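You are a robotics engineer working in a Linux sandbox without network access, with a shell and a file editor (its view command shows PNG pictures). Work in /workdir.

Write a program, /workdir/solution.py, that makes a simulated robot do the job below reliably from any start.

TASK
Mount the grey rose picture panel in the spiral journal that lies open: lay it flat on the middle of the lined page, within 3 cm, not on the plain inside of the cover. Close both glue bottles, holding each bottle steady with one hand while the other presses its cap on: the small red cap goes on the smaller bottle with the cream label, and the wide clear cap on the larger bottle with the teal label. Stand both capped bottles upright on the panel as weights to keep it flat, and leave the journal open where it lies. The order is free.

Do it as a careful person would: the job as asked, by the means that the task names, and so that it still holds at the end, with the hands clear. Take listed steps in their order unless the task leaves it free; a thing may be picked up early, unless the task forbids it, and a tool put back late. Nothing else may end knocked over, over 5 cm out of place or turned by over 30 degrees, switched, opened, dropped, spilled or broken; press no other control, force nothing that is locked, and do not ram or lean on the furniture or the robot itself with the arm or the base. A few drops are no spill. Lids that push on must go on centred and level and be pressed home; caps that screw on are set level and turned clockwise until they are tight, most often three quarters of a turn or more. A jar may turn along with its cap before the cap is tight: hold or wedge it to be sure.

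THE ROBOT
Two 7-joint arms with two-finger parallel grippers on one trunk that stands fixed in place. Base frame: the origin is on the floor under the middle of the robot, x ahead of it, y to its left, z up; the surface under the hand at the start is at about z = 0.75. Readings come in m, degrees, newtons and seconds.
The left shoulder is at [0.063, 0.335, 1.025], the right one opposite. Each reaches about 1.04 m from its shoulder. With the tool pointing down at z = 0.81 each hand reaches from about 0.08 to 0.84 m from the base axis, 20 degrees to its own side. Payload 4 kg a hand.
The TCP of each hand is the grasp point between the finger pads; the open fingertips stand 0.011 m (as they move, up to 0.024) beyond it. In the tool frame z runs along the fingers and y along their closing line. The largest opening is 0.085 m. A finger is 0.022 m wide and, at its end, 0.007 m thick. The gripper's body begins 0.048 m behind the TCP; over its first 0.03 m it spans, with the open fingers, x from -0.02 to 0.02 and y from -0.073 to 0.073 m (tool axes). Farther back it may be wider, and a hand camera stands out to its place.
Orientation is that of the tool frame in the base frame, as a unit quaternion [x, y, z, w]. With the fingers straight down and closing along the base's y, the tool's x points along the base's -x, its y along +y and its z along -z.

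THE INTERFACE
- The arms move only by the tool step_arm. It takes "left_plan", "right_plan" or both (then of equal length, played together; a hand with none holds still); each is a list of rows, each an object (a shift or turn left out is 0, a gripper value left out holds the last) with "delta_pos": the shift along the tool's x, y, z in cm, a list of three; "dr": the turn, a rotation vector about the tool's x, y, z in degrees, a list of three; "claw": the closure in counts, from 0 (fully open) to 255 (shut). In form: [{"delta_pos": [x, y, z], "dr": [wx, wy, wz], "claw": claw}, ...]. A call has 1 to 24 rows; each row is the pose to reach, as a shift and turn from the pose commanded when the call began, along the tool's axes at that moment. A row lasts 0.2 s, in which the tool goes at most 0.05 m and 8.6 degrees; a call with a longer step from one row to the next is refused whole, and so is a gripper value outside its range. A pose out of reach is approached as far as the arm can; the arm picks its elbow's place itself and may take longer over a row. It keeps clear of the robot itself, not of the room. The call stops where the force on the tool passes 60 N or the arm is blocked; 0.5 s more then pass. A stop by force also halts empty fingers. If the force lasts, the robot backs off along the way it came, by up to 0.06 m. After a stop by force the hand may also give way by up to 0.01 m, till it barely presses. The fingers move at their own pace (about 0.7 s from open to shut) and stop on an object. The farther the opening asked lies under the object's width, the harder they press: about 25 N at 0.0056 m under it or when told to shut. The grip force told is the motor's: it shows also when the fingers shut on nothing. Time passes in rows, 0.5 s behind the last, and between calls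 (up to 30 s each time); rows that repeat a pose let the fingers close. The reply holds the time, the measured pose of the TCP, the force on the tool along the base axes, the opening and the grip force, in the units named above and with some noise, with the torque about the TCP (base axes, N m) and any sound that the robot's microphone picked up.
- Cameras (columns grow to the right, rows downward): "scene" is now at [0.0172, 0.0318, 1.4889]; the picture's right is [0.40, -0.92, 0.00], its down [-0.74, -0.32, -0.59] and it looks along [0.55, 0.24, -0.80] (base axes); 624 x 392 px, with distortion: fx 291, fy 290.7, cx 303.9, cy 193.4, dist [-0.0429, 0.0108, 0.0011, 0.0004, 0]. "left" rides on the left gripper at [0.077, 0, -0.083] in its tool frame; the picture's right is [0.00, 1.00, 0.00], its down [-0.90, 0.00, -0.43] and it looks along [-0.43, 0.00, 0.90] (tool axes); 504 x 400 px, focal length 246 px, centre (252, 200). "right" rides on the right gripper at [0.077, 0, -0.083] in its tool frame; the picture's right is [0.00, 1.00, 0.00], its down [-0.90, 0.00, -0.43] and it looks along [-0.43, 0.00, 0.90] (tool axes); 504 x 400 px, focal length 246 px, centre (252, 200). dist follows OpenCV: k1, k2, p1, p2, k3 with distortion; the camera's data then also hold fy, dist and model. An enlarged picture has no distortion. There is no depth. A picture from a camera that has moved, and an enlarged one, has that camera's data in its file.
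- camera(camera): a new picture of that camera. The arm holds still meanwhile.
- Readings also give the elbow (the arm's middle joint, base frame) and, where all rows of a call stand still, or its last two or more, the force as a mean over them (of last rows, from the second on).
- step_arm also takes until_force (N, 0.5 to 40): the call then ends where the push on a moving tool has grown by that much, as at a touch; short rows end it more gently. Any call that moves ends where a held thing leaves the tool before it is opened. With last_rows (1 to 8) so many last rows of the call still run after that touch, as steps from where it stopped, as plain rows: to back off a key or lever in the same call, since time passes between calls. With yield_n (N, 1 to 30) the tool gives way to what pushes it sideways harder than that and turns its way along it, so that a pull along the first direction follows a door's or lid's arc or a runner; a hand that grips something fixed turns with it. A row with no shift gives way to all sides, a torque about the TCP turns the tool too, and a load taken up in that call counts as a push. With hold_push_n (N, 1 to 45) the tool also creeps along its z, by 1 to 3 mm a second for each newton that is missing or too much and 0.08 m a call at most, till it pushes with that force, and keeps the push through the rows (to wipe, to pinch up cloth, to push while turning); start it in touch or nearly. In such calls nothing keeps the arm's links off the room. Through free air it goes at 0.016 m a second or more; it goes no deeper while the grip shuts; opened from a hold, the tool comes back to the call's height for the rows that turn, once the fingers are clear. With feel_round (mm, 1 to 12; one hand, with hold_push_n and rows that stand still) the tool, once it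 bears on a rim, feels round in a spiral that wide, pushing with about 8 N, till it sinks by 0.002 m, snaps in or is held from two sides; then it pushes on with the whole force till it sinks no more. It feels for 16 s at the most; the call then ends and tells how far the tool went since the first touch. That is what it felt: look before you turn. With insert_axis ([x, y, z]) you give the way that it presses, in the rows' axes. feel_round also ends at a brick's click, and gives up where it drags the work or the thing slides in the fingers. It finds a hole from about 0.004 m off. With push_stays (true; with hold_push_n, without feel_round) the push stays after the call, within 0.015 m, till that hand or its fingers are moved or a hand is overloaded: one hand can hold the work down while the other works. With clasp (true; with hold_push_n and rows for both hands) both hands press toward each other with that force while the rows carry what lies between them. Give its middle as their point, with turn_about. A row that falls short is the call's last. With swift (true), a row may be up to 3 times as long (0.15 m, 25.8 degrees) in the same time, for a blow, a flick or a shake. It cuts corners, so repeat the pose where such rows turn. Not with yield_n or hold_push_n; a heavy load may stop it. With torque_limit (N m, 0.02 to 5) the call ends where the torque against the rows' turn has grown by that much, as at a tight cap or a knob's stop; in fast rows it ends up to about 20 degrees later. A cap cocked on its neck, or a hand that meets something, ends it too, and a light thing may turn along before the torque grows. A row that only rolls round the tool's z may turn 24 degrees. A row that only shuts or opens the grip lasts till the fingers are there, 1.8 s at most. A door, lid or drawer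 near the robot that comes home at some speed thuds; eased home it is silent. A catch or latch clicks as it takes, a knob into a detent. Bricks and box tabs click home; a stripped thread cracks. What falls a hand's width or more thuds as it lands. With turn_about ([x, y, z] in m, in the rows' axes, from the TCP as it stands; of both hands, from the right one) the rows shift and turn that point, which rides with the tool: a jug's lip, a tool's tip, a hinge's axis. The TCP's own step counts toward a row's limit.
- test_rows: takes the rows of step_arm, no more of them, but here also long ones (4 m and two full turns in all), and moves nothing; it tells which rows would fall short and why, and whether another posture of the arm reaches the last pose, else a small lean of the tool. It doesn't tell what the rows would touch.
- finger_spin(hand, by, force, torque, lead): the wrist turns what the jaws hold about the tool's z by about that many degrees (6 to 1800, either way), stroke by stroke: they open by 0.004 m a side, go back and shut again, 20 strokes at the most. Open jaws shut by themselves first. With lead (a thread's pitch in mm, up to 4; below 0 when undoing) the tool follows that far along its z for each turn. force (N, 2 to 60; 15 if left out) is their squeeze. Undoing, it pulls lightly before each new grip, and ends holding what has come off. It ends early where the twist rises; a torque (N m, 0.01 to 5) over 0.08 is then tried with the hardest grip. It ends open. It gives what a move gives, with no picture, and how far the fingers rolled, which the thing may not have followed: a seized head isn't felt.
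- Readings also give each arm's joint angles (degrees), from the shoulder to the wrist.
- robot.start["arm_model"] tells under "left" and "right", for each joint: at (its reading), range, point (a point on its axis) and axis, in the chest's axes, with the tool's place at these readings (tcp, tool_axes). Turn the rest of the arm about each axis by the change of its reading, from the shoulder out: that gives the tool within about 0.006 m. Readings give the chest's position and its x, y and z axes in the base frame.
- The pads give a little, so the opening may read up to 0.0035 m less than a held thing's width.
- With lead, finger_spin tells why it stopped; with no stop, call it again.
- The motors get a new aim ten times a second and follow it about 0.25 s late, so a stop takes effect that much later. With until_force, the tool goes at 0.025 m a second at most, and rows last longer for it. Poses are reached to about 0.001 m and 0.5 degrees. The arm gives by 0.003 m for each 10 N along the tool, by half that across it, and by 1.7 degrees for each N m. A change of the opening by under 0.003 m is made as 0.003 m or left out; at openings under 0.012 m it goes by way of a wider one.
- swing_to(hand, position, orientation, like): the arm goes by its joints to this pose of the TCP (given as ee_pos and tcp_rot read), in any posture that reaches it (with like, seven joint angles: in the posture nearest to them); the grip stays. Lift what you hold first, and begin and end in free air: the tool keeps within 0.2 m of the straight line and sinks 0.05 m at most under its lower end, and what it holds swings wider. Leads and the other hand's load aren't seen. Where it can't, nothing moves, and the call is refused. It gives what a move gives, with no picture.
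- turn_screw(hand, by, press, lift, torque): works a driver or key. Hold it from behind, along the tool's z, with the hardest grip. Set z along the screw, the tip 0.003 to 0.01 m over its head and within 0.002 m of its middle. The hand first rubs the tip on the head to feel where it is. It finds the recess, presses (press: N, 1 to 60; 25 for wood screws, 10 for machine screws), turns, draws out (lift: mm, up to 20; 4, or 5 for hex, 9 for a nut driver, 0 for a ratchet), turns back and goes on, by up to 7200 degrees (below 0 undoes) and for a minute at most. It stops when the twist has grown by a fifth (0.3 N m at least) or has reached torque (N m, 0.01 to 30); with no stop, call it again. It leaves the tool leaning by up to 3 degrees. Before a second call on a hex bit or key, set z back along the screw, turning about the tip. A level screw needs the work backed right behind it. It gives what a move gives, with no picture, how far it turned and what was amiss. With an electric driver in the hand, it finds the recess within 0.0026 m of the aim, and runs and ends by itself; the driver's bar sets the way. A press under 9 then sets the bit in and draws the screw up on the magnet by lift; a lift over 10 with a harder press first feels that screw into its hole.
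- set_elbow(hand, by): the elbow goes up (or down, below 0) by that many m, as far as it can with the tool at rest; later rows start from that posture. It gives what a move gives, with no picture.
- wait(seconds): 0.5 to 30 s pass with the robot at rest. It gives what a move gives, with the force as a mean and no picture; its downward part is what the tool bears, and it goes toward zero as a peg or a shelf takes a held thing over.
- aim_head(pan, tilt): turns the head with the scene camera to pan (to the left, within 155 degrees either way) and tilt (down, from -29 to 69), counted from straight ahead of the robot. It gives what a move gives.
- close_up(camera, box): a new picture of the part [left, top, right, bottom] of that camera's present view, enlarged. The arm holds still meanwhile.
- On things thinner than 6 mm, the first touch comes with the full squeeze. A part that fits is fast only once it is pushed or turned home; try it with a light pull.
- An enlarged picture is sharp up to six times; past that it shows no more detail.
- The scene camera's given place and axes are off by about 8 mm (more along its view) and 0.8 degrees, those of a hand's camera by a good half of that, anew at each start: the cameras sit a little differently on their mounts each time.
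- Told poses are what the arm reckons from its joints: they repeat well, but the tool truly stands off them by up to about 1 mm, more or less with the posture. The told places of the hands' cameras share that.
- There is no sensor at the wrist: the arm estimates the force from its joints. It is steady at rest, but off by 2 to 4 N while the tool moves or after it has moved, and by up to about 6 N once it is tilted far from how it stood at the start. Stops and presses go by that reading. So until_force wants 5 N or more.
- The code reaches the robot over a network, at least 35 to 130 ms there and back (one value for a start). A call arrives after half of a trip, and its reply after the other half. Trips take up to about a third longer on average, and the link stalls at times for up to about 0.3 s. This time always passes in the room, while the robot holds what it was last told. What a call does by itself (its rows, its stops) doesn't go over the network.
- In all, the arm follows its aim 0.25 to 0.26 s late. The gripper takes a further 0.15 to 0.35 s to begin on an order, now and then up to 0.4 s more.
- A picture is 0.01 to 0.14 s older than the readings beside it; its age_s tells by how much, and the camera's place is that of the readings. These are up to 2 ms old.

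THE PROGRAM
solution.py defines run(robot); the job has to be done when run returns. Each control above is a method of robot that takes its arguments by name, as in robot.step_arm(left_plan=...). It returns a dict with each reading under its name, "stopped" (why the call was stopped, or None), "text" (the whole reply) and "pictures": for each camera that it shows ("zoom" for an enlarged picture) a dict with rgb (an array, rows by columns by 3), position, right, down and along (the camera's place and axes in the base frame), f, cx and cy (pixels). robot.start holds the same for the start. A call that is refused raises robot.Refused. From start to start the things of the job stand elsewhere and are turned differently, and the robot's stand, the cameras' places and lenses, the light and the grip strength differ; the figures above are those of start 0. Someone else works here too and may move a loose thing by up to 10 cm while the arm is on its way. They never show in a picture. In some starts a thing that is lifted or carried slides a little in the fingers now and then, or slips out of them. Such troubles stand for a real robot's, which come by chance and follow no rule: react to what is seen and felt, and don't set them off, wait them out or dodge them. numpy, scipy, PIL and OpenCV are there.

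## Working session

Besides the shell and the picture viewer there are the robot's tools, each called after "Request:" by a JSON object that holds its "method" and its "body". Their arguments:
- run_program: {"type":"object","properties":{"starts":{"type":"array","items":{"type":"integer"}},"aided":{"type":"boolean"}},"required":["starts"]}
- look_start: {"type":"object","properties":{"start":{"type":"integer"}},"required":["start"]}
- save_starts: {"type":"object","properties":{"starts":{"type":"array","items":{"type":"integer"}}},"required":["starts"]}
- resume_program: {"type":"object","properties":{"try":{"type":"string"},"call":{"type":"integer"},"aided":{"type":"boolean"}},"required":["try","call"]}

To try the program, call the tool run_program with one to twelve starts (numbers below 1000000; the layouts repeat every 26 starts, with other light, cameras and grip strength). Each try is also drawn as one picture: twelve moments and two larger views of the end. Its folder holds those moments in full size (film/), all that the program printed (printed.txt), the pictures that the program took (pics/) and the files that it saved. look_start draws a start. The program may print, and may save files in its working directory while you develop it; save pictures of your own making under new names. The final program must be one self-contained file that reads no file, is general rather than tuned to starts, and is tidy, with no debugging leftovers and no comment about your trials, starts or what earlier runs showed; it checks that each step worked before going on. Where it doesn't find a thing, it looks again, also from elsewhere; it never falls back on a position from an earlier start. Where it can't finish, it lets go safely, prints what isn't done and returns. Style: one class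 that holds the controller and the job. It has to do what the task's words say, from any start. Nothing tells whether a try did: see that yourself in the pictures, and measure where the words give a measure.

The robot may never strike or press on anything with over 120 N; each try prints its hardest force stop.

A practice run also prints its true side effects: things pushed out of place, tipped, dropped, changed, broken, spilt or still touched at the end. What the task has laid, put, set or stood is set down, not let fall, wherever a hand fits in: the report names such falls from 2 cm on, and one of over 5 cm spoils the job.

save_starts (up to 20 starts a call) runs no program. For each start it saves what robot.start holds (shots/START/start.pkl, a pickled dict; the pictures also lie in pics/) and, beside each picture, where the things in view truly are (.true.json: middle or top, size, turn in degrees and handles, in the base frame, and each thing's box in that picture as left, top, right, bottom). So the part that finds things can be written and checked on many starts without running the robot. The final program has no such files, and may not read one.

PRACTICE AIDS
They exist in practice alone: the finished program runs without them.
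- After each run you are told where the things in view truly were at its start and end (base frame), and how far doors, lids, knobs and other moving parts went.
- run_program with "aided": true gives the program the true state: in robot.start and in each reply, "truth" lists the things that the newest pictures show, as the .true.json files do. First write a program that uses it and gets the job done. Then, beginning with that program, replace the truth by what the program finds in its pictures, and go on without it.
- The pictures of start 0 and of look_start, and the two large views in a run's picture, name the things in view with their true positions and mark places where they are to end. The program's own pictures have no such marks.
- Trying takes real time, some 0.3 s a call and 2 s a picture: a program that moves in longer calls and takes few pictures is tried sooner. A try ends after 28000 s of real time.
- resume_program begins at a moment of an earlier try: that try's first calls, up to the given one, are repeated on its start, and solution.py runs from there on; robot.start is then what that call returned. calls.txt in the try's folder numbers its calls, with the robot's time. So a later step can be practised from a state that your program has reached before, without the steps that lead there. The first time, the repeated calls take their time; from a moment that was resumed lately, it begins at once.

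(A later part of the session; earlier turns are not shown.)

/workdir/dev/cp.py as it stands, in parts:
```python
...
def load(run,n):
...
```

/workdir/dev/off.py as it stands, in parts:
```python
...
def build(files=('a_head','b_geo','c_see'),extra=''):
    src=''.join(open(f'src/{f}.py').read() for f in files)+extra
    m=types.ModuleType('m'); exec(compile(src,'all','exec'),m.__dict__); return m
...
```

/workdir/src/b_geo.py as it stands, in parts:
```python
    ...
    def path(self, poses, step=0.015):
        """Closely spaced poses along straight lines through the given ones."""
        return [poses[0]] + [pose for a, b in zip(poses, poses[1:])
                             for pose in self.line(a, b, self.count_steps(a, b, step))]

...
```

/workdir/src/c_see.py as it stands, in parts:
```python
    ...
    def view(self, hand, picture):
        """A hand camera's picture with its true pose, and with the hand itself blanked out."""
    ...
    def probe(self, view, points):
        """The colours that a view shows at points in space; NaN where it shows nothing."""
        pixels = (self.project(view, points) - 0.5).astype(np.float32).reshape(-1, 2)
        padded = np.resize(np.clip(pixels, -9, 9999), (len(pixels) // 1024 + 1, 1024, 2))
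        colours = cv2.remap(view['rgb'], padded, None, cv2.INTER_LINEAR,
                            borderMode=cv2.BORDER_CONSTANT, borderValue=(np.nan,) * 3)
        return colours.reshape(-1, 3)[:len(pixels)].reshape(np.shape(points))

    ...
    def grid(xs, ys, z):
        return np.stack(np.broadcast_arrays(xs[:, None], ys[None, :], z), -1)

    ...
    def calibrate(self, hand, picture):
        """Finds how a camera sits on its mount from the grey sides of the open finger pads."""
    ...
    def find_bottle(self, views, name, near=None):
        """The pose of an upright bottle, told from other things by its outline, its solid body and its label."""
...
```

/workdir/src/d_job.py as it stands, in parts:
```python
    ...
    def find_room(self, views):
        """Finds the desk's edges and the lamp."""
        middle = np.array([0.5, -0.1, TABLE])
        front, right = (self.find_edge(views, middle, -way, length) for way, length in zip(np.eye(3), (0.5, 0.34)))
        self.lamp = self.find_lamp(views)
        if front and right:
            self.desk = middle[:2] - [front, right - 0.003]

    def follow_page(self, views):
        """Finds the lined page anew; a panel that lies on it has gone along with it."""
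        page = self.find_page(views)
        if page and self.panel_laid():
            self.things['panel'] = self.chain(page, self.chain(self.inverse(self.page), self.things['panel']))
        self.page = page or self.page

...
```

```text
truly, at the end (base frame, m): rose picture panel middle [0.408, 0.304, 0.766], turned -102.0 degrees; first chipboard page of the brown journal middle [0.41, 0.302, 0.765], turned to -0.0 degrees (shut 0.0, open 180.0); paper glue bottle middle [0.378, 0.292, 0.823], turned -155.0 degrees; tacky glue bottle middle [0.451, 0.317, 0.832], turned 140.0 degrees; clear glue cap middle [0.451, 0.317, 0.887], turned -140.0 degrees; red nozzle cap middle [0.378, 0.292, 0.873], turned -104.0 degrees; brown journal cover middle [0.442, 0.451, 0.751], turned to 180.0 degrees (shut 0.0, open 180.0); second chipboard page of the brown journal middle [0.41, 0.302, 0.762], turned to -0.0 degrees (shut 0.0, open 180.0); third chipboard page of the brown journal middle [0.411, 0.302, 0.76], turned to -0.0 degrees (shut 0.0, open 180.0); fourth chipboard page of the brown journal middle [0.41, 0.302, 0.758], turned to -0.0 degrees (shut 0.0, open 180.0); fifth chipboard page of the brown journal middle [0.41, 0.302, 0.756], turned to -0.0 degrees (shut 0.0, open 180.0); brown spiral journal middle [0.412, 0.31, 0.761], turned -102.0 degrees; pencil middle [0.575, -0.27, 0.754], turned -87.0 degrees; ivory paper rosebud middle [0.706, 0.324, 0.757], turned -12.0 degrees; small pale pink paper rose middle [0.716, 0.299, 0.759], turned 89.0 degrees; small pale pink paper rose middle [0.728, 0.328, 0.759], turned -120.0 degrees
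truly, parts that move: first chipboard page of the brown journal turns from 0 (shut) to 180 (open) degrees: -0 at the start, -0 to -0 on the way, -0 at the end; second chipboard page of the brown journal turns from 0 (shut) to 180 (open) degrees: -0 at the start, -0 to -0 on the way, -0 at the end; fourth chipboard page of the brown journal turns from 0 (shut) to 180 (open) degrees: -0 at the start, -0 to -0 on the way, -0 at the end; brown journal cover turns from 0 (shut) to 180 (open) degrees: 180 at the start, 180 to 180 on the way, 180 at the end; glue gun switch slides from 0 (shut) to 7 (open) mm: 0 at the start, 0 to 0 on the way, 0 at the end; glue gun trigger slides from 0 (shut) to 12 (open) mm: -0 at the start, -0 to -0 on the way, -0 at the end; third chipboard page of the brown journal turns from 0 (shut) to 180 (open) degrees: -0 at the start, -0 to -0 on the way, -0 at the end; fifth chipboard page of the brown journal turns from 0 (shut) to 180 (open) degrees: -0 at the start, -0 to -0 on the way, -0 at the end
The job is done.

start 103: the program ran to its end; ended at 429 s after 279 calls; force stops 0; side effects: none; picture: runs/036_start103/film.png
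truly, at the start (base frame, m): rose picture panel middle [0.294, -0.157, 0.751], turned -90.0 degrees; first chipboard page of the brown journal middle [0.36, 0.252, 0.765], turned to -0.0 degrees (shut 0.0, open 180.0); paper glue bottle middle [0.644, -0.049, 0.806], turned 153.0 degrees; tacky glue bottle middle [0.717, -0.057, 0.815], turned -128.0 degrees; clear glue cap middle [0.47, 0.1, 0.767], turned -90.0 degrees; second chipboard page of the brown journal middle [0.361, 0.252, 0.762], turned to -0.0 degrees (shut 0.0, open 180.0); third chipboard page of the brown journal middle [0.361, 0.252, 0.76], turned to -0.0 degrees (shut 0.0, open 180.0); fourth chipboard page of the brown journal middle [0.36, 0.252, 0.758], turned to -0.0 degrees (shut 0.0, open 180.0); fifth chipboard page of the brown journal middle [0.361, 0.252, 0.756], turned to -0.0 degrees (shut 0.0, open 180.0); sixth chipboard page of the brown journal middle [0.361, 0.252, 0.753], turned to -0.0 degrees (shut 0.0, open 180.0); brown spiral journal middle [0.362, 0.26, 0.761], turned -102.0 degrees; bone folder middle [0.545, -0.133, 0.752], turned 82.0 degrees; pencil middle [0.525, -0.32, 0.754], turned -87.0 degrees; small pale pink paper rose middle [0.666, 0.249, 0.759], turned 89.0 degrees; ivory paper rosebud middle [0.656, 0.274, 0.757], turned -12.0 degrees; eraser middle [0.65, -0.135, 0.756], turned -70.0 degrees
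truly, at the end (base frame, m): rose picture panel middle [0.356, 0.255, 0.766], turned -102.0 degrees; first chipboard page of the brown journal middle [0.36, 0.252, 0.765], turned to -0.0 degrees (shut 0.0, open 180.0); paper glue bottle middle [0.311, 0.235, 0.823], turned -127.0 degrees; tacky glue bottle middle [0.394, 0.266, 0.832], turned -118.0 degrees; clear glue cap middle [0.394, 0.266, 0.887], turned -82.0 degrees; red nozzle cap middle [0.311, 0.235, 0.873], turned -83.0 degrees; brown journal cover middle [0.392, 0.401, 0.751], turned to 180.0 degrees (shut 0.0, open 180.0); pencil middle [0.525, -0.32, 0.754], turned -87.0 degrees; second chipboard page of the brown journal middle [0.361, 0.252, 0.762], turned to -0.0 degrees (shut 0.0, open 180.0); third chipboard page of the brown journal middle [0.361, 0.252, 0.76], turned to -0.0 degrees (shut 0.0, open 180.0); fourth chipboard page of the brown journal middle [0.36, 0.252, 0.758], turned to -0.0 degrees (shut 0.0, open 180.0); fifth chipboard page of the brown journal middle [0.361, 0.252, 0.756], turned to -0.0 degrees (shut 0.0, open 180.0); brown spiral journal middle [0.362, 0.26, 0.761], turned -102.0 degrees; ivory paper rosebud middle [0.656, 0.274, 0.757], turned -12.0 degrees; card sheet middle [0.659, 0.511, 0.752], its own corners [[0.517, 0.618, 0.752], [0.522, 0.398, 0.752], [0.802, 0.404, 0.752], [0.797, 0.624, 0.752]], 100% lying open; small pale pink paper rose middle [0.678, 0.278, 0.759], turned -120.0 degrees
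truly, parts that move: first chipboard page of the brown journal turns from 0 (shut) to 180 (open) degrees: -0 at the start, -0 to -0 on the way, -0 at the end; second chipboard page of the brown journal turns from 0 (shut) to 180 (open) degrees: -0 at the start, -0 to -0 on the way, -0 at the end; third chipboard page of the brown journal turns from 0 (shut) to 180 (open) degrees: -0 at the start, -0 to -0 on the way, -0 at the end; fourth chipboard page of the brown journal turns from 0 (shut) to 180 (open) degrees: -0 at the start, -0 to -0 on the way, -0 at the end; fifth chipboard page of the brown journal turns from 0 (shut) to 180 (open) degrees: -0 at the start, -0 to -0 on the way, -0 at the end; sixth chipboard page of the brown journal turns from 0 (shut) to 180 (open) degrees: -0 at the start, -0 to -0 on the way, -0 at the end; brown journal cover turns from 0 (shut) to 180 (open) degrees: 180 at the start, 180 to 180 on the way, 180 at the end; lamp shade turns from -35 (shut) to 20 (open) degrees: 0 at the start, 0 to 0 on the way, 0 at the end
The job is done.

start 104: the program ran to its end; ended at 731 s after 452 calls; force stops 0; side effects: none; picture: runs/036_start104/film.png
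truly, at the start (base frame, m): rose picture panel middle [0.479, -0.063, 0.751], turned -90.0 degrees; first chipboard page of the brown journal middle [0.41, 0.302, 0.765], turned to -0.0 degrees (shut 0.0, open 180.0); paper glue bottle middle [0.842, 0.072, 0.806], turned -89.0 degrees; tacky glue bottle middle [0.653, 0.118, 0.815], turned -111.0 degrees; pencil middle [0.575, -0.27, 0.754], turned -87.0 degrees; clear glue cap middle [0.52, 0.15, 0.767], turned -90.0 degrees; second chipboard page of the brown journal middle [0.41, 0.302, 0.762], turned to -0.0 degrees (shut 0.0, open 180.0); fourth chipboard page of the brown journal middle [0.41, 0.302, 0.758], turned to -0.0 degrees (shut 0.0, open 180.0); bone folder middle [0.595, -0.083, 0.752], turned 82.0 degrees; brown spiral journal middle [0.412, 0.31, 0.761], turned -102.0 degrees; eraser middle [0.7, -0.085, 0.756], turned -70.0 degrees; brown journal cover middle [0.442, 0.451, 0.751], turned to 180.0 degrees (shut 0.0, open 180.0); ivory paper rosebud middle [0.706, 0.324, 0.757], turned -12.0 degrees; small pale pink paper rose middle [0.716, 0.299, 0.759], turned 89.0 degrees; small pale pink paper rose middle [0.728, 0.328, 0.759], turned -120.0 degrees; pale pink paper rosebud middle [0.739, 0.308, 0.758], turned 155.0 degrees
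truly, at the end (base frame, m): rose picture panel middle [0.411, 0.307, 0.766], turned -103.0 degrees; first chipboard page of the brown journal middle [0.41, 0.302, 0.765], turned to -0.0 degrees (shut 0.0, open 180.0); paper glue bottle middle [0.381, 0.297, 0.823], turned -82.0 degrees; tacky glue bottle middle [0.453, 0.322, 0.832], turned -102.0 degrees; clear glue cap middle [0.453, 0.322, 0.887], turned -81.0 degrees; red nozzle cap middle [0.381, 0.297, 0.873], turned 13.0 degrees; brown journal cover middle [0.442, 0.451, 0.751], turned to 180.0 degrees (shut 0.0, open 180.0); second chipboard page of the brown journal middle [0.41, 0.302, 0.762], turned to -0.0 degrees (shut 0.0, open 180.0); third chipboard page of the brown journal middle [0.411, 0.302, 0.76], turned to -0.0 degrees (shut 0.0, open 180.0); fourth chipboard page of the brown journal middle [0.41, 0.302, 0.758], turned to -0.0 degrees (shut 0.0, open 180.0); brown spiral journal middle [0.412, 0.31, 0.761], turned -102.0 degrees; pencil middle [0.575, -0.27, 0.754], turned -87.0 degrees; ivory paper rosebud middle [0.706, 0.324, 0.757], turned -12.0 degrees; small pale pink paper rose middle [0.716, 0.299, 0.759], turned 89.0 degrees; small pale pink paper rose middle [0.728, 0.328, 0.759], turned -120.0 degrees; small pale pink paper rose middle [0.746, 0.338, 0.764], turned 119.0 degrees
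truly, parts that move: first chipboard page of the brown journal turns from 0 (shut) to 180 (open) degrees: -0 at the start, -0 to -0 on the way, -0 at the end; second chipboard page of the brown journal turns from 0 (shut) to 180 (open) degrees: -0 at the start, -0 to -0 on the way, -0 at the end; fourth chipboard page of the brown journal turns from 0 (shut) to 180 (open) degrees: -0 at the start, -0 to -0 on the way, -0 at the end; brown journal cover turns from 0 (shut) to 180 (open) degrees: 180 at the start, 180 to 180 on the way, 180 at the end; third chipboard page of the brown journal turns from 0 (shut) to 180 (open) degrees: -0 at the start, -0 to -0 on the way, -0 at the end; fifth chipboard page of the brown journal turns from 0 (shut) to 180 (open) degrees: -0 at the start, -0 to -0 on the way, -0 at the end; sixth chipboard page of the brown journal turns from 0 (shut) to 180 (open) degrees: -0 at the start, -0 to -0 on the way, -0 at the end; lamp shade turns from -35 (shut) to 20 (open) degrees: 0 at the start, 0 to 0 on the way, 0 at the end
Trouble: the panel slipped in the fingers
Trouble: the red cap has shifted in the fingers
Trouble: the red cap slipped in the fingers
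The job is done.

start 105: the program ran to its end; ended at 458 s after 299 calls; force stops 0; side effects: none; picture: runs/036_start105/film.png
truly, at the start (base frame, m): rose picture panel middle [0.413, -0.356, 0.751], turned -90.0 degrees; first chipboard page of the brown journal middle [0.41, 0.252, 0.765], turned to -0.0 degrees (shut 0.0, open 180.0); paper glue bottle middle [0.471, -0.006, 0.806], turned 94.0 degrees; tacky glue bottle middle [0.786, -0.007, 0.815], turned 12.0 degrees; pencil middle [0.575, -0.32, 0.754], turned -87.0 degrees; bone folder middle [0.595, -0.133, 0.752], turned 82.0 degrees; second chipboard page of the brown journal middle [0.411, 0.252, 0.762], turned to -0.0 degrees (shut 0.0, open 180.0); clear glue cap middle [0.52, 0.1, 0.767], turned -90.0 degrees; third chipboard page of the brown journal middle [0.411, 0.252, 0.76], turned to -0.0 degrees (shut 0.0, open 180.0); fourth chipboard page of the brown journal middle [0.41, 0.252, 0.758], turned to -0.0 degrees (shut 0.0, open 180.0); fifth chipboard page of the brown journal middle [0.411, 0.252, 0.756], turned to -0.0 degrees (shut 0.0, open 180.0); brown spiral journal middle [0.412, 0.26, 0.761], turned -102.0 degrees; eraser middle [0.7, -0.135, 0.756], turned -70.0 degrees; brown journal cover middle [0.442, 0.401, 0.751], turned to 180.0 degrees (shut 0.0, open 180.0)
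truly, at the end (base frame, m): rose picture panel middle [0.408, 0.259, 0.766], turned -103.0 degrees; first chipboard page of the brown journal middle [0.41, 0.252, 0.765], turned to -0.0 degrees (shut 0.0, open 180.0); paper glue bottle middle [0.376, 0.247, 0.823], turned 98.0 degrees; tacky glue bottle middle [0.447, 0.271, 0.832], turned 24.0 degrees; clear glue cap middle [0.447, 0.271, 0.887], turned -66.0 degrees; red nozzle cap middle [0.376, 0.247, 0.873], turned -102.0 degrees; brown journal cover middle [0.442, 0.401, 0.751], turned to 180.0 degrees (shut 0.0, open 180.0); second chipboard page of the brown journal middle [0.411, 0.252, 0.762], turned to -0.0 degrees (shut 0.0, open 180.0); third chipboard page of the brown journal middle [0.411, 0.252, 0.76], turned to -0.0 degrees (shut 0.0, open 180.0); pencil middle [0.575, -0.32, 0.754], turned -87.0 degrees; fourth chipboard page of the brown journal middle [0.41, 0.252, 0.758], turned to -0.0 degrees (shut 0.0, open 180.0); fifth chipboard page of the brown journal middle [0.411, 0.252, 0.756], turned to -0.0 degrees (shut 0.0, open 180.0); brown spiral journal middle [0.412, 0.26, 0.761], turned -102.0 degrees; ivory paper rosebud middle [0.706, 0.274, 0.757], turned -12.0 degrees; card sheet middle [0.709, 0.511, 0.752], its own corners [[0.567, 0.618, 0.752], [0.572, 0.398, 0.752], [0.852, 0.404, 0.752], [0.847, 0.624, 0.752]], 100% lying open; small pale pink paper rose middle [0.728, 0.278, 0.759], turned -120.0 degrees
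truly, parts that move: first chipboard page of the brown journal turns from 0 (shut) to 180 (open) degrees: -0 at the start, -0 to -0 on the way, -0 at the end; second chipboard page of the brown journal turns from 0 (shut) to 180 (open) degrees: -0 at the start, -0 to -0 on the way, -0 at the end; third chipboard page of the brown journal turns from 0 (shut) to 180 (open) degrees: -0 at the start, -0 to -0 on the way, -0 at the end; fourth chipboard page of the brown journal turns from 0 (shut) to 180 (open) degrees: -0 at the start, -0 to -0 on the way, -0 at the end; fifth chipboard page of the brown journal turns from 0 (shut) to 180 (open) degrees: -0 at the start, -0 to -0 on the way, -0 at the end; brown journal cover turns from 0 (shut) to 180 (open) degrees: 180 at the start, 180 to 180 on the way, 180 at the end; sixth chipboard page of the brown journal turns from 0 (shut) to 180 (open) degrees: -0 at the start, -0 to -0 on the way, -0 at the end; lamp shade turns from -35 (shut) to 20 (open) degrees: 0 at the start, 0 to 0 on the way, 0 at the end
Trouble: the paper bottle slipped in the fingers
The job is done.

start 106: the program ran to its end; ended at 731 s after 470 calls; force stops 0; side effects: none; picture: runs/036_start106/film.png
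truly, at the start (base frame, m): rose picture panel middle [0.351, -0.224, 0.751], turned -90.0 degrees; first chipboard page of the brown journal middle [0.41, 0.252, 0.765], turned to -0.0 degrees (shut 0.0, open 180.0); paper glue bottle middle [0.836, 0.084, 0.806], turned 103.0 degrees; tacky glue bottle middle [0.55, -0.05, 0.815], turned 179.0 degrees; pencil middle [0.575, -0.32, 0.754], turned -87.0 degrees; clear glue cap middle [0.52, 0.1, 0.767], turned -90.0 degrees; bone folder middle [0.595, -0.133, 0.752], turned 82.0 degrees; second chipboard page of the brown journal middle [0.411, 0.252, 0.762], turned to -0.0 degrees (shut 0.0, open 180.0); fourth chipboard page of the brown journal middle [0.41, 0.252, 0.758], turned to -0.0 degrees (shut 0.0, open 180.0); brown spiral journal middle [0.412, 0.26, 0.761], turned -102.0 degrees; eraser middle [0.7, -0.135, 0.756], turned -70.0 degrees; brown journal cover middle [0.442, 0.401, 0.751], turned to 180.0 degrees (shut 0.0, open 180.0); hot glue gun middle [0.854, -0.216, 0.77], turned 90.0 degrees; small pale pink paper rose middle [0.716, 0.249, 0.759], turned 89.0 degrees; glue gun trigger middle [0.849, -0.212, 0.77], slid to -0.0 (shut 0.0, open 0.012); ivory paper rosebud middle [0.706, 0.274, 0.757], turned -12.0 degrees
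truly, at the end (base frame, m): rose picture panel middle [0.407, 0.254, 0.766], turned -101.0 degrees; first chipboard page of the brown journal middle [0.41, 0.252, 0.765], turned to -0.0 degrees (shut 0.0, open 180.0); paper glue bottle middle [0.36, 0.235, 0.823], turned 160.0 degrees; tacky glue bottle middle [0.443, 0.265, 0.832], turned -176.0 degrees; clear glue cap middle [0.443, 0.265, 0.887], turned -74.0 degrees; red nozzle cap middle [0.36, 0.235, 0.873], turned -137.0 degrees; brown journal cover middle [0.442, 0.401, 0.751], turned to 180.0 degrees (shut 0.0, open 180.0); second chipboard page of the brown journal middle [0.411, 0.252, 0.762], turned to -0.0 degrees (shut 0.0, open 180.0); third chipboard page of the brown journal middle [0.411, 0.252, 0.76], turned to -0.0 degrees (shut 0.0, open 180.0); pencil middle [0.575, -0.32, 0.754], turned -87.0 degrees; fourth chipboard page of the brown journal middle [0.41, 0.252, 0.758], turned to -0.0 degrees (shut 0.0, open 180.0); fifth chipboard page of the brown journal middle [0.411, 0.252, 0.756], turned to -0.0 degrees (shut 0.0, open 180.0); brown spiral journal middle [0.412, 0.26, 0.761], turned -102.0 degrees; ivory paper rosebud middle [0.706, 0.274, 0.757], turned -12.0 degrees; card sheet middle [0.709, 0.511, 0.752], its own corners [[0.567, 0.618, 0.752], [0.572, 0.398, 0.752], [0.852, 0.404, 0.752], [0.847, 0.624, 0.752]], 100% lying open; small pale pink paper rose middle [0.728, 0.278, 0.759], turned -120.0 degrees
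truly, parts that move: first chipboard page of the brown journal turns from 0 (shut) to 180 (open) degrees: -0 at the start, -0 to -0 on the way, -0 at the end; second chipboard page of the brown journal turns from 0 (shut) to 180 (open) degrees: -0 at the start, -0 to -0 on the way, -0 at the end; fourth chipboard page of the brown journal turns from 0 (shut) to 180 (open) degrees: -0 at the start, -0 to -0 on the way, -0 at the end; brown journal cover turns from 0 (shut) to 180 (open) degrees: 180 at the start, 180 to 180 on the way, 180 at the end; glue gun trigger slides from 0 (shut) to 12 (open) mm: -0 at the start, -0 to -0 on the way, -0 at the end; third chipboard page of the brown journal turns from 0 (shut) to 180 (open) degrees: -0 at the start, -0 to -0 on the way, -0 at the end; fifth chipboard page of the brown journal turns from 0 (shut) to 180 (open) degrees: -0 at the start, -0 to -0 on the way, -0 at the end; sixth chipboard page of the brown journal turns from 0 (shut) to 180 (open) degrees: -0 at the start, -0 to -0 on the way, -0 at the end
Trouble: the panel slipped in the fingers
Trouble: the paper bottle slipped in the fingers
Trouble: the red cap has shifted in the fingers
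Trouble: the red cap slipped in the fingers
Trouble: the paper bottle slipped in the fingers
The job is done.

start 107: the program ran to its end; ended at 455 s after 297 calls; force stops 0; side effects: none; picture: runs/036_start107/film.png
truly, at the start (base frame, m): rose picture panel middle [0.282, -0.124, 0.751], turned -90.0 degrees; first chipboard page of the brown journal middle [0.36, 0.302, 0.765], turned to -0.0 degrees (shut 0.0, open 180.0); paper glue bottle middle [0.439, 0.07, 0.806], turned -138.0 degrees; tacky glue bottle middle [0.482, -0.054, 0.815], turned -106.0 degrees; bone folder middle [0.545, -0.083, 0.752], turned 82.0 degrees; pencil middle [0.525, -0.27, 0.754], turned -87.0 degrees; eraser middle [0.65, -0.085, 0.756], turned -70.0 degrees; clear glue cap middle [0.47, 0.15, 0.767], turned -90.0 degrees; hot glue gun middle [0.804, -0.166, 0.77], turned 90.0 degrees; second chipboard page of the brown journal middle [0.36, 0.302, 0.762], turned to -0.0 degrees (shut 0.0, open 180.0); third chipboard page of the brown journal middle [0.361, 0.302, 0.76], turned to -0.0 degrees (shut 0.0, open 180.0); glue gun trigger middle [0.799, -0.161, 0.77], slid to -0.0 (shut 0.0, open 0.012); fourth chipboard page of the brown journal middle [0.36, 0.302, 0.758], turned to -0.0 degrees (shut 0.0, open 180.0); brown spiral journal middle [0.362, 0.31, 0.761], turned -102.0 degrees; glazed drip tile middle [0.8, -0.15, 0.753], turned -90.0 degrees; small pale pink paper rose middle [0.666, 0.299, 0.759], turned 89.0 degrees
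truly, at the end (base frame, m): rose picture panel middle [0.358, 0.305, 0.766], turned -102.0 degrees; first chipboard page of the brown journal middle [0.36, 0.302, 0.765], turned to -0.0 degrees (shut 0.0, open 180.0); paper glue bottle middle [0.315, 0.291, 0.823], turned -141.0 degrees; tacky glue bottle middle [0.397, 0.318, 0.832], turned -56.0 degrees; clear glue cap middle [0.397, 0.318, 0.887], turned -68.0 degrees; red nozzle cap middle [0.315, 0.291, 0.873], turned -148.0 degrees; brown journal cover middle [0.392, 0.451, 0.751], turned to 180.0 degrees (shut 0.0, open 180.0); second chipboard page of the brown journal middle [0.36, 0.302, 0.762], turned to -0.0 degrees (shut 0.0, open 180.0); third chipboard page of the brown journal middle [0.361, 0.302, 0.76], turned to -0.0 degrees (shut 0.0, open 180.0); fourth chipboard page of the brown journal middle [0.36, 0.302, 0.758], turned to -0.0 degrees (shut 0.0, open 180.0); fifth chipboard page of the brown journal middle [0.36, 0.302, 0.756], turned to -0.0 degrees (shut 0.0, open 180.0); brown spiral journal middle [0.362, 0.31, 0.761], turned -102.0 degrees; pencil middle [0.525, -0.27, 0.754], turned -87.0 degrees; ivory paper rosebud middle [0.656, 0.324, 0.757], turned -12.0 degrees; small pale pink paper rose middle [0.666, 0.299, 0.759], turned 89.0 degrees; small pale pink paper rose middle [0.678, 0.328, 0.759], turned -120.0 degrees
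truly, parts that move: first chipboard page of the brown journal turns from 0 (shut) to 180 (open) degrees: -0 at the start, -0 to -0 on the way, -0 at the end; second chipboard page of the brown journal turns from 0 (shut) to 180 (open) degrees: -0 at the start, -0 to -0 on the way, -0 at the end; third chipboard page of the brown journal turns from 0 (shut) to 180 (open) degrees: -0 at the start, -0 to -0 on the way, -0 at the end; glue gun trigger slides from 0 (shut) to 12 (open) mm: -0 at the start, -0 to -0 on the way, -0 at the end; fourth chipboard page of the brown journal turns from 0 (shut) to 180 (open) degrees: -0 at the start, -0 to -0 on the way, -0 at the end; brown journal cover turns from 0 (shut) to 180 (open) degrees: 180 at the start, 180 to 180 on the way, 180 at the end; fifth chipboard page of the brown journal turns from 0 (shut) to 180 (open) degrees: -0 at the start, -0 to -0 on the way, -0 at the end; sixth chipboard page of the brown journal turns from 0 (shut) to 180 (open) degrees: -0 at the start, -0 to -0 on the way, -0 at the end
The job is done.

start 108: the program ran to its end; ended at 431 s after 281 calls; force stops 0; side effects: none; picture: runs/036_start108/film.png
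truly, at the start (base frame, m): rose picture panel middle [0.498, -0.148, 0.751], turned -90.0 degrees; first chipboard page of the brown journal middle [0.41, 0.252, 0.765], turned to -0.0 degrees (shut 0.0, open 180.0); paper glue bottle middle [0.433, 0.026, 0.806], turned 30.0 degrees; tacky glue bottle middle [0.604, 0.11, 0.815], turned 9.0 degrees; bone folder middle [0.595, -0.133, 0.752], turned 82.0 degrees; second chipboard page of the brown journal middle [0.411, 0.252, 0.762], turned to -0.0 degrees (shut 0.0, open 180.0); clear glue cap middle [0.52, 0.1, 0.767], turned -90.0 degrees; fourth chipboard page of the brown journal middle [0.41, 0.252, 0.758], turned to -0.0 degrees (shut 0.0, open 180.0); pencil middle [0.575, -0.32, 0.754], turned -87.0 degrees; brown spiral journal middle [0.412, 0.26, 0.761], turned -102.0 degrees; eraser middle [0.7, -0.135, 0.756], turned -70.0 degrees; brown journal cover middle [0.442, 0.401, 0.751], turned to 180.0 degrees (shut 0.0, open 180.0); ivory paper rosebud middle [0.706, 0.274, 0.757], turned -12.0 degrees; small pale pink paper rose middle [0.716, 0.249, 0.759], turned 89.0 degrees; small pale pink paper rose middle [0.728, 0.278, 0.759], turned -120.0 degrees; pale pink paper rosebud middle [0.739, 0.258, 0.758], turned 155.0 degrees
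truly, at the end (base frame, m): rose picture panel middle [0.406, 0.238, 0.766], turned -102.0 degrees; first chipboard page of the brown journal middle [0.41, 0.252, 0.765], turned to -0.0 degrees (shut 0.0, open 180.0); paper glue bottle middle [0.375, 0.227, 0.823], turned 32.0 degrees; tacky glue bottle middle [0.446, 0.249, 0.832], turned 40.0 degrees; clear glue cap middle [0.446, 0.249, 0.887], turned -65.0 degrees; red nozzle cap middle [0.375, 0.227, 0.873], turned -105.0 degrees; brown journal cover middle [0.442, 0.401, 0.751], turned to 180.0 degrees (shut 0.0, open 180.0); second chipboard page of the brown journal middle [0.411, 0.252, 0.762], turned to -0.0 degrees (shut 0.0, open 180.0); third chipboard page of the brown journal middle [0.411, 0.252, 0.76], turned to -0.0 degrees (shut 0.0, open 180.0); pencil middle [0.575, -0.32, 0.754], turned -87.0 degrees; fourth chipboard page of the brown journal middle [0.41, 0.252, 0.758], turned to -0.0 degrees (shut 0.0, open 180.0); brown spiral journal middle [0.412, 0.26, 0.761], turned -102.0 degrees; ivory paper rosebud middle [0.706, 0.274, 0.757], turned -12.0 degrees; card sheet middle [0.709, 0.511, 0.752], its own corners [[0.567, 0.618, 0.752], [0.572, 0.398, 0.752], [0.852, 0.404, 0.752], [0.847, 0.624, 0.752]], 100% lying open; small pale pink paper rose middle [0.728, 0.278, 0.759], turned -120.0 degrees; small pale pink paper rose middle [0.716, 0.249, 0.759], turned 89.0 degrees
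truly, parts that move: first chipboard page of the brown journal turns from 0 (shut) to 180 (open) degrees: -0 at the start, -0 to -0 on the way, -0 at the end; second chipboard page of the brown journal turns from 0 (shut) to 180 (open) degrees: -0 at the start, -0 to -0 on the way, -0 at the end; fourth chipboard page of the brown journal turns from 0 (shut) to 180 (open) degrees: -0 at the start, -0 to -0 on the way, -0 at the end; brown journal cover turns from 0 (shut) to 180 (open) degrees: 180 at the start, 180 to 180 on the way, 180 at the end; third chipboard page of the brown journal turns from 0 (shut) to 180 (open) degrees: -0 at the start, -0 to -0 on the way, -0 at the end; fifth chipboard page of the brown journal turns from 0 (shut) to 180 (open) degrees: -0 at the start, -0 to -0 on the way, -0 at the end; sixth chipboard page of the brown journal turns from 0 (shut) to 180 (open) degrees: -0 at the start, -0 to -0 on the way, -0 at the end; lamp shade turns from -35 (shut) to 20 (open) degrees: 0 at the start, 0 to 0 on the way, 0 at the end
The job is done.

start 109: the program ran to its end; ended at 409 s after 266 calls; force stops 0; side effects: none; picture: runs/036_start109/film.png
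truly, at the start (base frame, m): rose picture panel middle [0.416, -0.017, 0.751], turned -90.0 degrees; first chipboard page of the brown journal middle [0.46, 0.302, 0.765], turned to -0.0 degrees (shut 0.0, open 180.0); paper glue bottle middle [0.571, -0.055, 0.806], turned -49.0 degrees; tacky glue bottle middle [0.788, 0.086, 0.815], turned 56.0 degrees; second chipboard page of the brown journal middle [0.46, 0.302, 0.762], turned to -0.0 degrees (shut 0.0, open 180.0); third chipboard page of the brown journal middle [0.461, 0.302, 0.76], turned to -0.0 degrees (shut 0.0, open 180.0); fourth chipboard page of the brown journal middle [0.46, 0.302, 0.758], turned to -0.0 degrees (shut 0.0, open 180.0); fifth chipboard page of the brown journal middle [0.46, 0.302, 0.756], turned to -0.0 degrees (shut 0.0, open 180.0); sixth chipboard page of the brown journal middle [0.461, 0.302, 0.753], turned to -0.0 degrees (shut 0.0, open 180.0); brown spiral journal middle [0.462, 0.31, 0.761], turned -102.0 degrees; clear glue cap middle [0.57, 0.15, 0.767], turned -90.0 degrees; brown journal cover middle [0.492, 0.451, 0.751], turned to 180.0 degrees (shut 0.0, open 180.0); ivory paper rosebud middle [0.756, 0.324, 0.757], turned -12.0 degrees; small pale pink paper rose middle [0.766, 0.299, 0.759], turned 89.0 degrees; bone folder middle [0.645, -0.083, 0.752], turned 82.0 degrees; small pale pink paper rose middle [0.778, 0.328, 0.759], turned -120.0 degrees
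truly, at the end (base frame, m): rose picture panel middle [0.457, 0.306, 0.766], turned -102.0 degrees; first chipboard page of the brown journal middle [0.46, 0.302, 0.765], turned to -0.0 degrees (shut 0.0, open 180.0); paper glue bottle middle [0.427, 0.297, 0.823], turned -49.0 degrees; tacky glue bottle middle [0.498, 0.322, 0.832], turned 65.0 degrees; clear glue cap middle [0.498, 0.322, 0.887], turned -81.0 degrees; red nozzle cap middle [0.427, 0.297, 0.873], turned -132.0 degrees; second chipboard page of the brown journal middle [0.46, 0.302, 0.762], turned to -0.0 degrees (shut 0.0, open 180.0); brown journal cover middle [0.492, 0.451, 0.751], turned to 180.0 degrees (shut 0.0, open 180.0); fourth chipboard page of the brown journal middle [0.46, 0.302, 0.758], turned to -0.0 degrees (shut 0.0, open 180.0); brown spiral journal middle [0.462, 0.31, 0.761], turned -102.0 degrees; pencil middle [0.625, -0.27, 0.754], turned -87.0 degrees; ivory paper rosebud middle [0.756, 0.324, 0.757], turned -12.0 degrees
truly, parts that move: first chipboard page of the brown journal turns from 0 (shut) to 180 (open) degrees: -0 at the start, -0 to -0 on the way, -0 at the end; second chipboard page of the brown journal turns from 0 (shut) to 180 (open) degrees: -0 at the start, -0 to -0 on the way, -0 at the end; third chipboard page of the brown journal turns from 0 (shut) to 180 (open) degrees: -0 at the start, -0 to -0 on the way, -0 at the end; fourth chipboard page of the brown journal turns from 0 (shut) to 180 (open) degrees: -0 at the start, -0 to -0 on the way, -0 at the end; fifth chipboard page of the brown journal turns from 0 (shut) to 180 (open) degrees: -0 at the start, -0 to -0 on the way, -0 at the end; sixth chipboard page of the brown journal turns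 from 0 (shut) to 180 (open) degrees: -0 at the start, -0 to -0 on the way, -0 at the end; brown journal cover turns from 0 (shut) to 180 (open) degrees: 180 at the start, 180 to 180 on the way, 180 at the end; glue gun switch slides from 0 (shut) to 7 (open) mm: 0 at the start, 0 to 0 on the way, 0 at the end
The job is done.
```

```bash
cd /workdir && cp solution.py final_036.py && ls runs/036_start100/pics | head -40 | tr '\n' ' '; cat dev/t_survey.py | head -50; python3 - <<'EOF'
import cv2,glob,numpy as np
f=[p for p in sorted(glob.glob('/workdir/runs/036_start100/pics/*.png')) if 'zoom' not in p and 'scene' not in p]
f=[p for p in f if int(p.split('/')[-1][:3])>3][:12]
print([p.split('/')[-1] for p in f])
ims=[cv2.imread(p) for p in f[:6]]
cv2.imwrite('/tmp/o.png',np.vstack([np.hstack(ims[0::2]),np.hstack(ims[1::2])]))
EOF
```

```text
000_left.json 000_left.png 000_right.json 000_right.png 000_scene.json 000_scene.png 009_left.json 009_left.png 010_right.json 010_right.png 013_left.json 013_left.png 014_right.json 014_right.png 016_left.json 016_left.png 017_right.json 017_right.png 020_left.json 020_left.png 021_right.json 021_right.png 023_left.json 023_left.png 024_right.json 024_right.png 026_left.json 026_left.png 027_right.json 027_right.png 028_zoom.json 028_zoom.png 036_right.json 036_right.png 048_right.json 048_right.png 051_right.json 051_right.png 062_right.json 062_right.png """all finders on saved surveys: t_survey.py 'glob' [names]"""
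import sys,re; sys.path.insert(0,'dev')
from cp import *
from multiprocessing import Pool
N={'panel':'rose picture panel','tacky bottle':'tacky glue bottle','paper bottle':'paper glue bottle','clear cap':'clear glue cap','red cap':'red nozzle cap'}
m=build(('a_head','b_geo','c_see','d_job'))
class J(m.JournalJob):
    def note(s,*a): s.notes.append(a)
    def checkpoint(s,*a): pass
def one(f):
    d=pickle.loads(zlib.decompress(open(f,'rb').read())); T=d['truth']
    j=J(types.SimpleNamespace(start=d['job']['state'])); j.__dict__.update(d['job']); j.notes=[]
    V=[dict(v,rgb=v['rgb'].astype(np.float32),hand=v.get('hand',['left','right'][k%2])) for k,v in enumerate(d['views'])]
    if j.desk is None: j.find_room(V)
    j.page=j.find_page(V) or j.page; out=[]
    j.capped={b for b,c in m.CAP_OF.items() if N[c] in T and T[N[c]]['centre'][2]>0.85}
    for name in (sys.argv[2].split(',') if len(sys.argv)>2 else N):
        if name in [m.CAP_OF[b] for b in j.capped]: continue
        j.notes=[]; t0=time.time(); p=j.find(name,V); t=T.get(N[name])
        c=None if p is None else p[0]+p[1][:,2]*(0 if name=='panel' else m.PROFILES[name][-1][0]/2000)
        if t is None and name=='red cap': t={'centre':np.r_[j.page[0][:2]+[0.404,-0.075],0.758]}
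        err=None if p is None or t is None else 1000*np.linalg.norm(c-t['centre'])
        out.append((name,err,t and t['centre'],c,j.notes,time.time()-t0))
    return f,len(V),out
if __name__=='__main__':
    F=[]
    for pat in sys.argv[1].split(','):
        for d in sorted(glob.glob('runs/'+pat+'*')): F+=sorted(glob.glob(d+'/cp_*survey.pkl'))[:4]
    R=Pool(2).map(one,F); pickle.dump(R,open('/tmp/survey.pkl','wb'))
    for name in N:
        E=[(f,n,o) for f,n,out in R for o in out if o[0]==name]
        if not E: continue
        e=[o[1] for f,n,o in E if o[1] is not None]
        print(name,len(E),'err',np.percentile(e,[50,90,100]).round(1),'cpu %.1f'%max(o[5] for f,n,o in E))
        for f,n,o in E:
            if o[1] is None or o[1]>8: print('   ',f[5:-11],n,o[1] and round(o[1]),o[2],o[3] if o[3] is None else o[3].round(3))
['009_left.png', '010_right.png', '013_left.png', '014_right.png', '016_left.png', '017_right.png', '020_left.png', '021_right.png', '023_left.png', '024_right.png', '026_left.png', '027_right.png']
```

View /tmp/o.png

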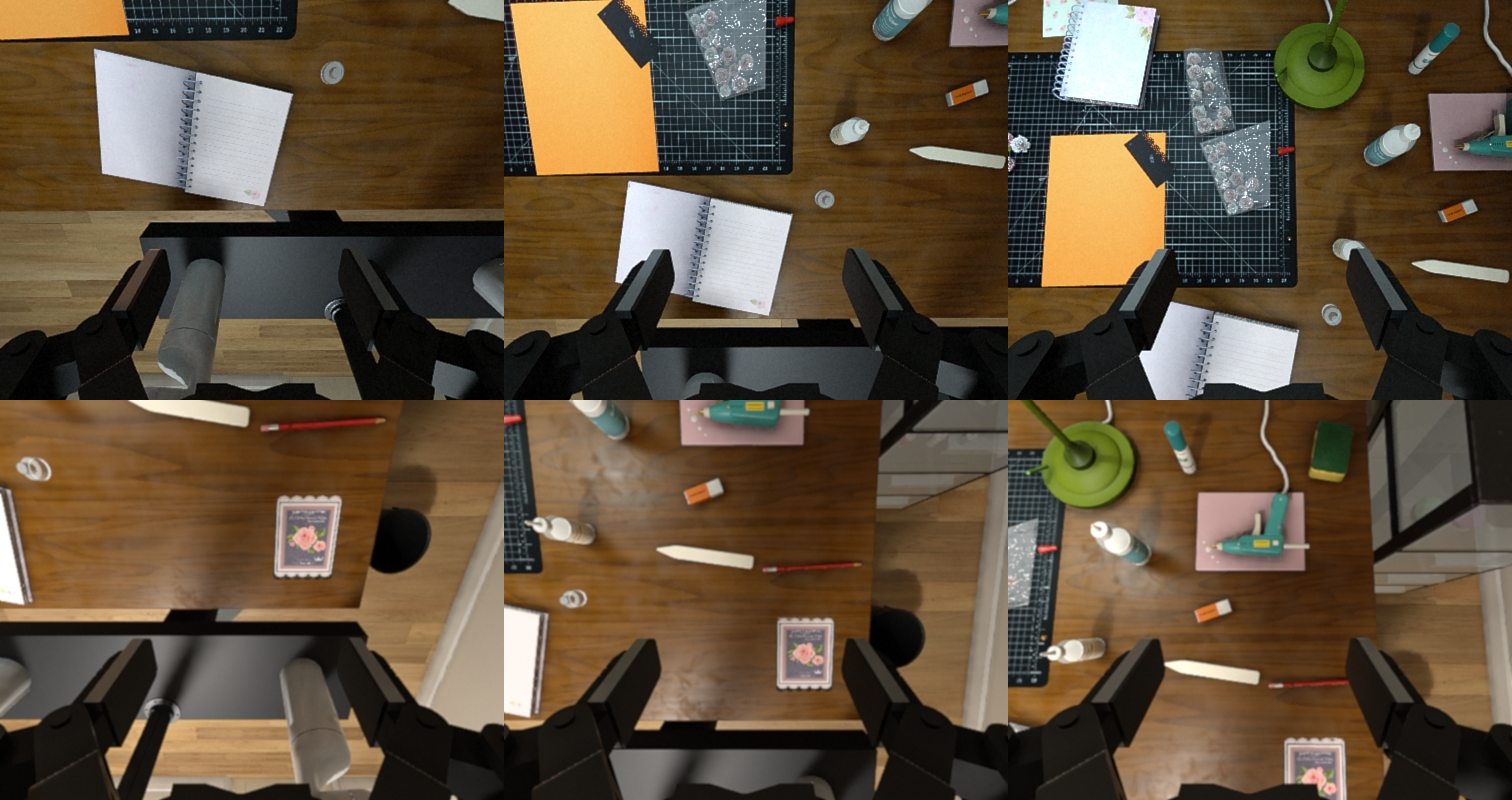

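```bash
cd /workdir && cat dev/off.py | head -30; sed -n 1,25p dev/vis.py; cat > dev/replay.py <<'EOF'
"""views of an unaided run from its saved pictures"""
import sys; sys.path.insert(0,'dev')
from cp import *
def replay(run,first=4,count=6,m=None):
    m=m or build(('a_head','b_geo','c_see','d_job'))
    class J(m.JournalJob):
        verbose=True
        def note(s,*a):
            if s.verbose: print('    ',*[np.round(v,3) if not isinstance(v,(str,type(None),bool,np.bool_)) else v for v in a])
        def checkpoint(s,*a): pass
    j=J(types.SimpleNamespace(start={'left_finger_gap':0.0853,'right_finger_gap':0.0853}))
    j.cal={h:j.calibrate(h,vis.load(f'runs/{run}/pics/000_{h}.png')) for h in m.SIDE}
    F=[p for p in sorted(glob.glob(f'runs/{run}/pics/*.png')) if 'zoom' not in p and 'scene' not in p and int(p.split('/')[-1][:3])>=first][:count]
    return m,j,[j.view('left' if 'left' in p else 'right',vis.load(p)) for p in F]
EOF
cat > /tmp/t4.py <<'EOF'
import sys; sys.path.insert(0,'dev')
from replay import *
m,j,V=replay('036_start100',4,12); print(j.cal, {h:(1000*(j.mount[h][0]-m.CAMERA_AT)).round(1) for h in j.mount})
j.find_room(V[:6]); j.follow_page(V[:6]); print(j.desk,j.page[0])
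for n in (6,12):
  for name in m.CAP_OF: print(n,name,j.find_bottle(V[:n],name))
EOF
python3 /tmp/t4.py | cut -c1-170
```

```text
import sys,pickle,types,time,numpy as np,cv2
sys.path.insert(0,'dev')
np.set_printoptions(precision=4,suppress=True,linewidth=200)
def build(files=('a_head','b_geo','c_see'),extra=''):
    src=''.join(open(f'src/{f}.py').read() for f in files)+extra
    m=types.ModuleType('m'); exec(compile(src,'all','exec'),m.__dict__); return m
EXTRA='''
    verbose=False
    def note(self,*a):
        if self.verbose: print('    ',*[np.round(v,3) if not isinstance(v,str) else v for v in a])
'''
def job(m,start):
    return m.JournalJob(types.SimpleNamespace(start=start))
import numpy as np, cv2, json
def load(path):
    path=path.replace('.png','')
    d=json.load(open(path+'.json'))
    for k in ['position','right','down','along','dist']:
        if k in d: d[k]=np.array(d[k],float)
    d['rgb']=cv2.imread(path+'.png')[:,:,::-1].copy()
    return d
def project(pic,P):
    d=np.asarray(P,float)-pic['position']; z=d@pic['along']
    x,y=(d@pic['right'])/z,(d@pic['down'])/z
    if 'dist' in pic:
        k1,k2,p1,p2,k3=pic['dist']; r2=x*x+y*y; s=1+k1*r2+k2*r2**2+k3*r2**3
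        x,y=x*s+2*p1*x*y+p2*(r2+2*x*x), y*s+p1*(r2+2*y*y)+2*p2*x*y
    uv=np.stack([pic['cx']+pic['f']*x,pic['cy']+pic.get('fy',pic['f'])*y],-1)
    uv[z<=0.01]=-1e4
    return uv
def ray(pic,u,v):
    x,y=(u-pic['cx'])/pic['f'],(v-pic['cy'])/pic.get('fy',pic['f'])
    if 'dist' in pic:
        x,y=cv2.undistortPoints(np.array([[[x,y]]],float),np.eye(3),pic['dist'])[0,0]
    r=pic['along']+x*pic['right']+y*pic['down']; return r/np.linalg.norm(r)
def onz(pic,u,v,z):
    r=ray(pic,u,v); return pic['position']+r*(z-pic['position'][2])/r[2]
def tri(obs):
{'left': np.True_, 'right': np.True_} {'left': array([ 4.5, -1.2, -2.3]), 'right': array([-5.9,  2.3,  2.3])}
     edge 0.089 0.525
     edge 0.063 0.34
     lamp 0.999
     page 0.667 [-0.048  1.48 ] 1.0
[ 0.2362 -0.4264] [0.3641 0.2482 0.766 ]
     candidate tacky bottle [0.759 0.006 0.75 ] [-0.  0.  1.] [1.   1.   0.77]
     bottle tacky bottle [0.759 0.006 0.75 ] 0.654 False True
     candidate tacky bottle [0.678 0.225 0.75 ] [0. 0. 1.] [0.556 0.825]
     bottle tacky bottle [0.678 0.225 0.75 ] 0.252 False True
     candidate tacky bottle [0.585 0.072 0.75 ] [-0. -0.  1.] [0.557 0.485 0.726]
     bottle tacky bottle [0.585 0.072 0.75 ] 0.182 False False
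     candidate tacky bottle [ 0.413 -0.279  0.75 ] [0. 0. 1.] [0.588 0.423]
     bottle tacky bottle [ 0.413 -0.279  0.75 ] 0.122 False True
     candidate tacky bottle [ 0.532 -0.196  0.75 ] [-0.  0.  1.] [0.441 0.698]
     bottle tacky bottle [ 0.532 -0.196  0.75 ] 0.15 False False
6 tacky bottle None
     candidate paper bottle [0.584 0.073 0.75 ] [-0.  0.  1.] [1.    0.908 0.972]
     bottle paper bottle [0.584 0.073 0.75 ] 0.819 False True
     candidate paper bottle [ 0.935 -0.08   0.75 ] [-0.  0.  1.] [0.81  0.958]
     bottle paper bottle [ 0.935 -0.08   0.75 ] 0.525 False False
     candidate paper bottle [0.567 0.204 0.75 ] [ 0. -0.  1.] [0.793 0.793]
     bottle paper bottle [0.567 0.204 0.75 ] 0.414 False True
     candidate paper bottle [ 0.537 -0.201  0.75 ] [0. 0. 1.] [0.333 0.733]
     bottle paper bottle [ 0.537 -0.201  0.75 ] 0.182 True False
     candidate paper bottle [0.595 0.233 0.75 ] [-0.  0.  1.] [0.638 0.767]
     bottle paper bottle [0.595 0.233 0.75 ] 0.301 False True
6 paper bottle None
     candidate tacky bottle [0.758 0.006 0.75 ] [-0.  0.  1.] [1.    1.    0.764 1.    0.707]
     bottle tacky bottle [0.758 0.006 0.75 ] 0.638 False True
     candidate tacky bottle [0.586 0.069 0.75 ] [ 0. -0.  1.] [0.507 0.368 0.724 0.458 0.688 0.458 0.363 0.485]
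     bottle tacky bottle [0.586 0.069 0.75 ] 0.116 False False
     candidate tacky bottle [0.677 0.225 0.75 ] [0. 0. 1.] [0.528 0.825 0.564 0.464]
     bottle tacky bottle [0.677 0.225 0.75 ] 0.154 False True
     candidate tacky bottle [ 0.945 -0.081  0.75 ] [0. 0. 1.] [0.517 0.509]
     bottle tacky bottle [ 0.945 -0.081  0.75 ] 0.111 False False
     candidate tacky bottle [ 0.413 -0.279  0.75 ] [0. 0. 1.] [0.58  0.43  0.347]
     bottle tacky bottle [ 0.413 -0.279  0.75 ] 0.086 False True
12 tacky bottle None
     candidate paper bottle [0.584 0.073 0.75 ] [-0.  0.  1.] [1.    0.902 0.979 0.992 0.984 1.    0.816 1.   ]
     bottle paper bottle [0.584 0.073 0.75 ] 0.824 False True
     candidate paper bottle [ 0.937 -0.081  0.75 ] [-0.  0.  1.] [0.738 0.964]
     bottle paper bottle [ 0.937 -0.081  0.75 ] 0.486 False False
     candidate paper bottle [ 0.416 -0.275  0.75 ] [0. 0. 1.] [0.586 0.427 0.366]
     bottle paper bottle [ 0.416 -0.275  0.75 ] 0.1 True True
     candidate paper bottle [0.752 0.007 0.75 ] [0. 0. 1.] [0.795 0.798 0.634 0.523 0.546 0.388 0.696]
     bottle paper bottle [0.752 0.007 0.75 ] 0.186 False True
     candidate paper bottle [0.58  0.232 0.75 ] [-0.  0.  1.] [0.69  0.759 0.563 0.407 0.642]
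     bottle paper bottle [0.58  0.232 0.75 ] 0.15 False True
12 paper bottle None
```

```bash
cd /workdir && cat > dev/collect.py <<'EOF'
"""one record per start: first-sweep views (uint8) + truth, for offline perception tests"""
import sys,re,os; sys.path.insert(0,'dev')
from replay import *
best={}
for d in sorted(glob.glob('runs/0*_start*')):
    n=int(d.split('start')[1]); r=int(d[5:8])
    if r>=18 and os.path.exists(d+'/pics/000_left.png') and len(glob.glob(d+'/pics/*.png'))>40 and r not in (27,29,30,31,32,33,34,35): best[n]=d[5:]
print(len(best),best.values())
pickle.dump(best,open('/tmp/best.pkl','wb'))
EOF
python3 dev/collect.py; cat > /tmp/t5.py <<'EOF'
import sys; sys.path.insert(0,'dev')
from replay import *
from multiprocessing import Pool
M=build(('a_head','b_geo','c_see','d_job'))
def one(run):
    m,j,V=replay(run,4,6,M); j.verbose=False
    j.find_room(V); j.follow_page(V); out=[]
    if j.page is None: return run,None
    P=j.page[0]+j.grid(np.arange(-0.08,0.08,0.004),np.arange(-0.06,0.05,0.004),0.0)@j.page[1].T
    W=j.grid(np.arange(j.desk[0]+0.02,0.75,0.01),np.arange(j.desk[1]+0.02,j.page[0][1]-0.12,0.01),0.75)
    for h in m.SIDE:
        for pts in (P,W):
            c=np.vstack([j.probe(v,pts).reshape(-1,3) for v in V if v['hand']==h]); c=c[np.isfinite(c).all(1)]
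            out+=list(np.median(c,0)) if len(c) else [np.nan]*3
    return run,np.array(out)
if __name__=='__main__':
    R=Pool(2).map(one,list(pickle.load(open('/tmp/best.pkl','rb')).values()))
    A=np.array([r[1] for r in R if r[1] is not None]); N=[r[0] for r in R if r[1] is not None]; pickle.dump((N,A),open('/tmp/col.pkl','wb'))
    print([r[0] for r in R if r[1] is None])
    for k,name in enumerate(('L page','L wood','R page','R wood')):
        c=A[:,3*k:3*k+3]; q=np.c_[c[:,1],c[:,0]/c[:,1],c[:,2]/c[:,1]]
        print(name,'g, r/g, b/g'); print(np.nanpercentile(q,[0,5,50,95,100],axis=0).T.round(2)); print('  s100',q[N.index('036_start100')].round(2))
EOF
python3 /tmp/t5.py
```

```text
50 dict_values(['019_start1', '018_start2', '018_start3', '018_start4', '019_start10', '019_start11', '028_start5', '019_start6', '019_start7', '019_start8', '019_start9', '022_start12', '022_start13', '025_start14', '022_start15', '022_start16', '022_start17', '025_start18', '022_start19', '028_start20', '022_start21', '024_start22', '024_start23', '024_start24', '024_start25', '025_start40', '025_start41', '025_start42', '028_start43', '026_start44', '025_start45', '028_start52', '026_start53', '026_start54', '026_start55', '026_start56', '028_start57', '028_start58', '026_start59', '026_start60', '036_start100', '036_start101', '036_start102', '036_start103', '036_start104', '036_start105', '036_start106', '036_start107', '036_start108', '036_start109'])
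[]
L page g, r/g, b/g
[[121.65 147.5  190.84 223.3  254.58]
 [  0.98   1.03   1.07   1.11   1.13]
 [  0.93   0.95   0.98   1.03   1.06]]
  s100 [206.19   0.98   1.03]
L wood g, r/g, b/g
[[30.2  37.1  45.38 56.9  67.45]
 [ 1.5   1.59  1.71  1.82  1.84]
 [ 0.29  0.29  0.33  0.37  0.39]]
  s100 [49.83  1.5   0.36]
R page g, r/g, b/g
[[182.97 205.82 247.83 254.6  254.8 ]
 [  1.     1.     1.01   1.08   1.1 ]
 [  0.93   0.95   0.99   1.     1.01]]
  s100 [248.08   1.03   0.98]
R wood g, r/g, b/g
[[47.85 50.84 67.76 83.47 94.19]
 [ 1.38  1.42  1.5   1.59  1.69]
 [ 0.43  0.45  0.48  0.52  0.54]]
  s100 [79.25  1.42  0.53]
```

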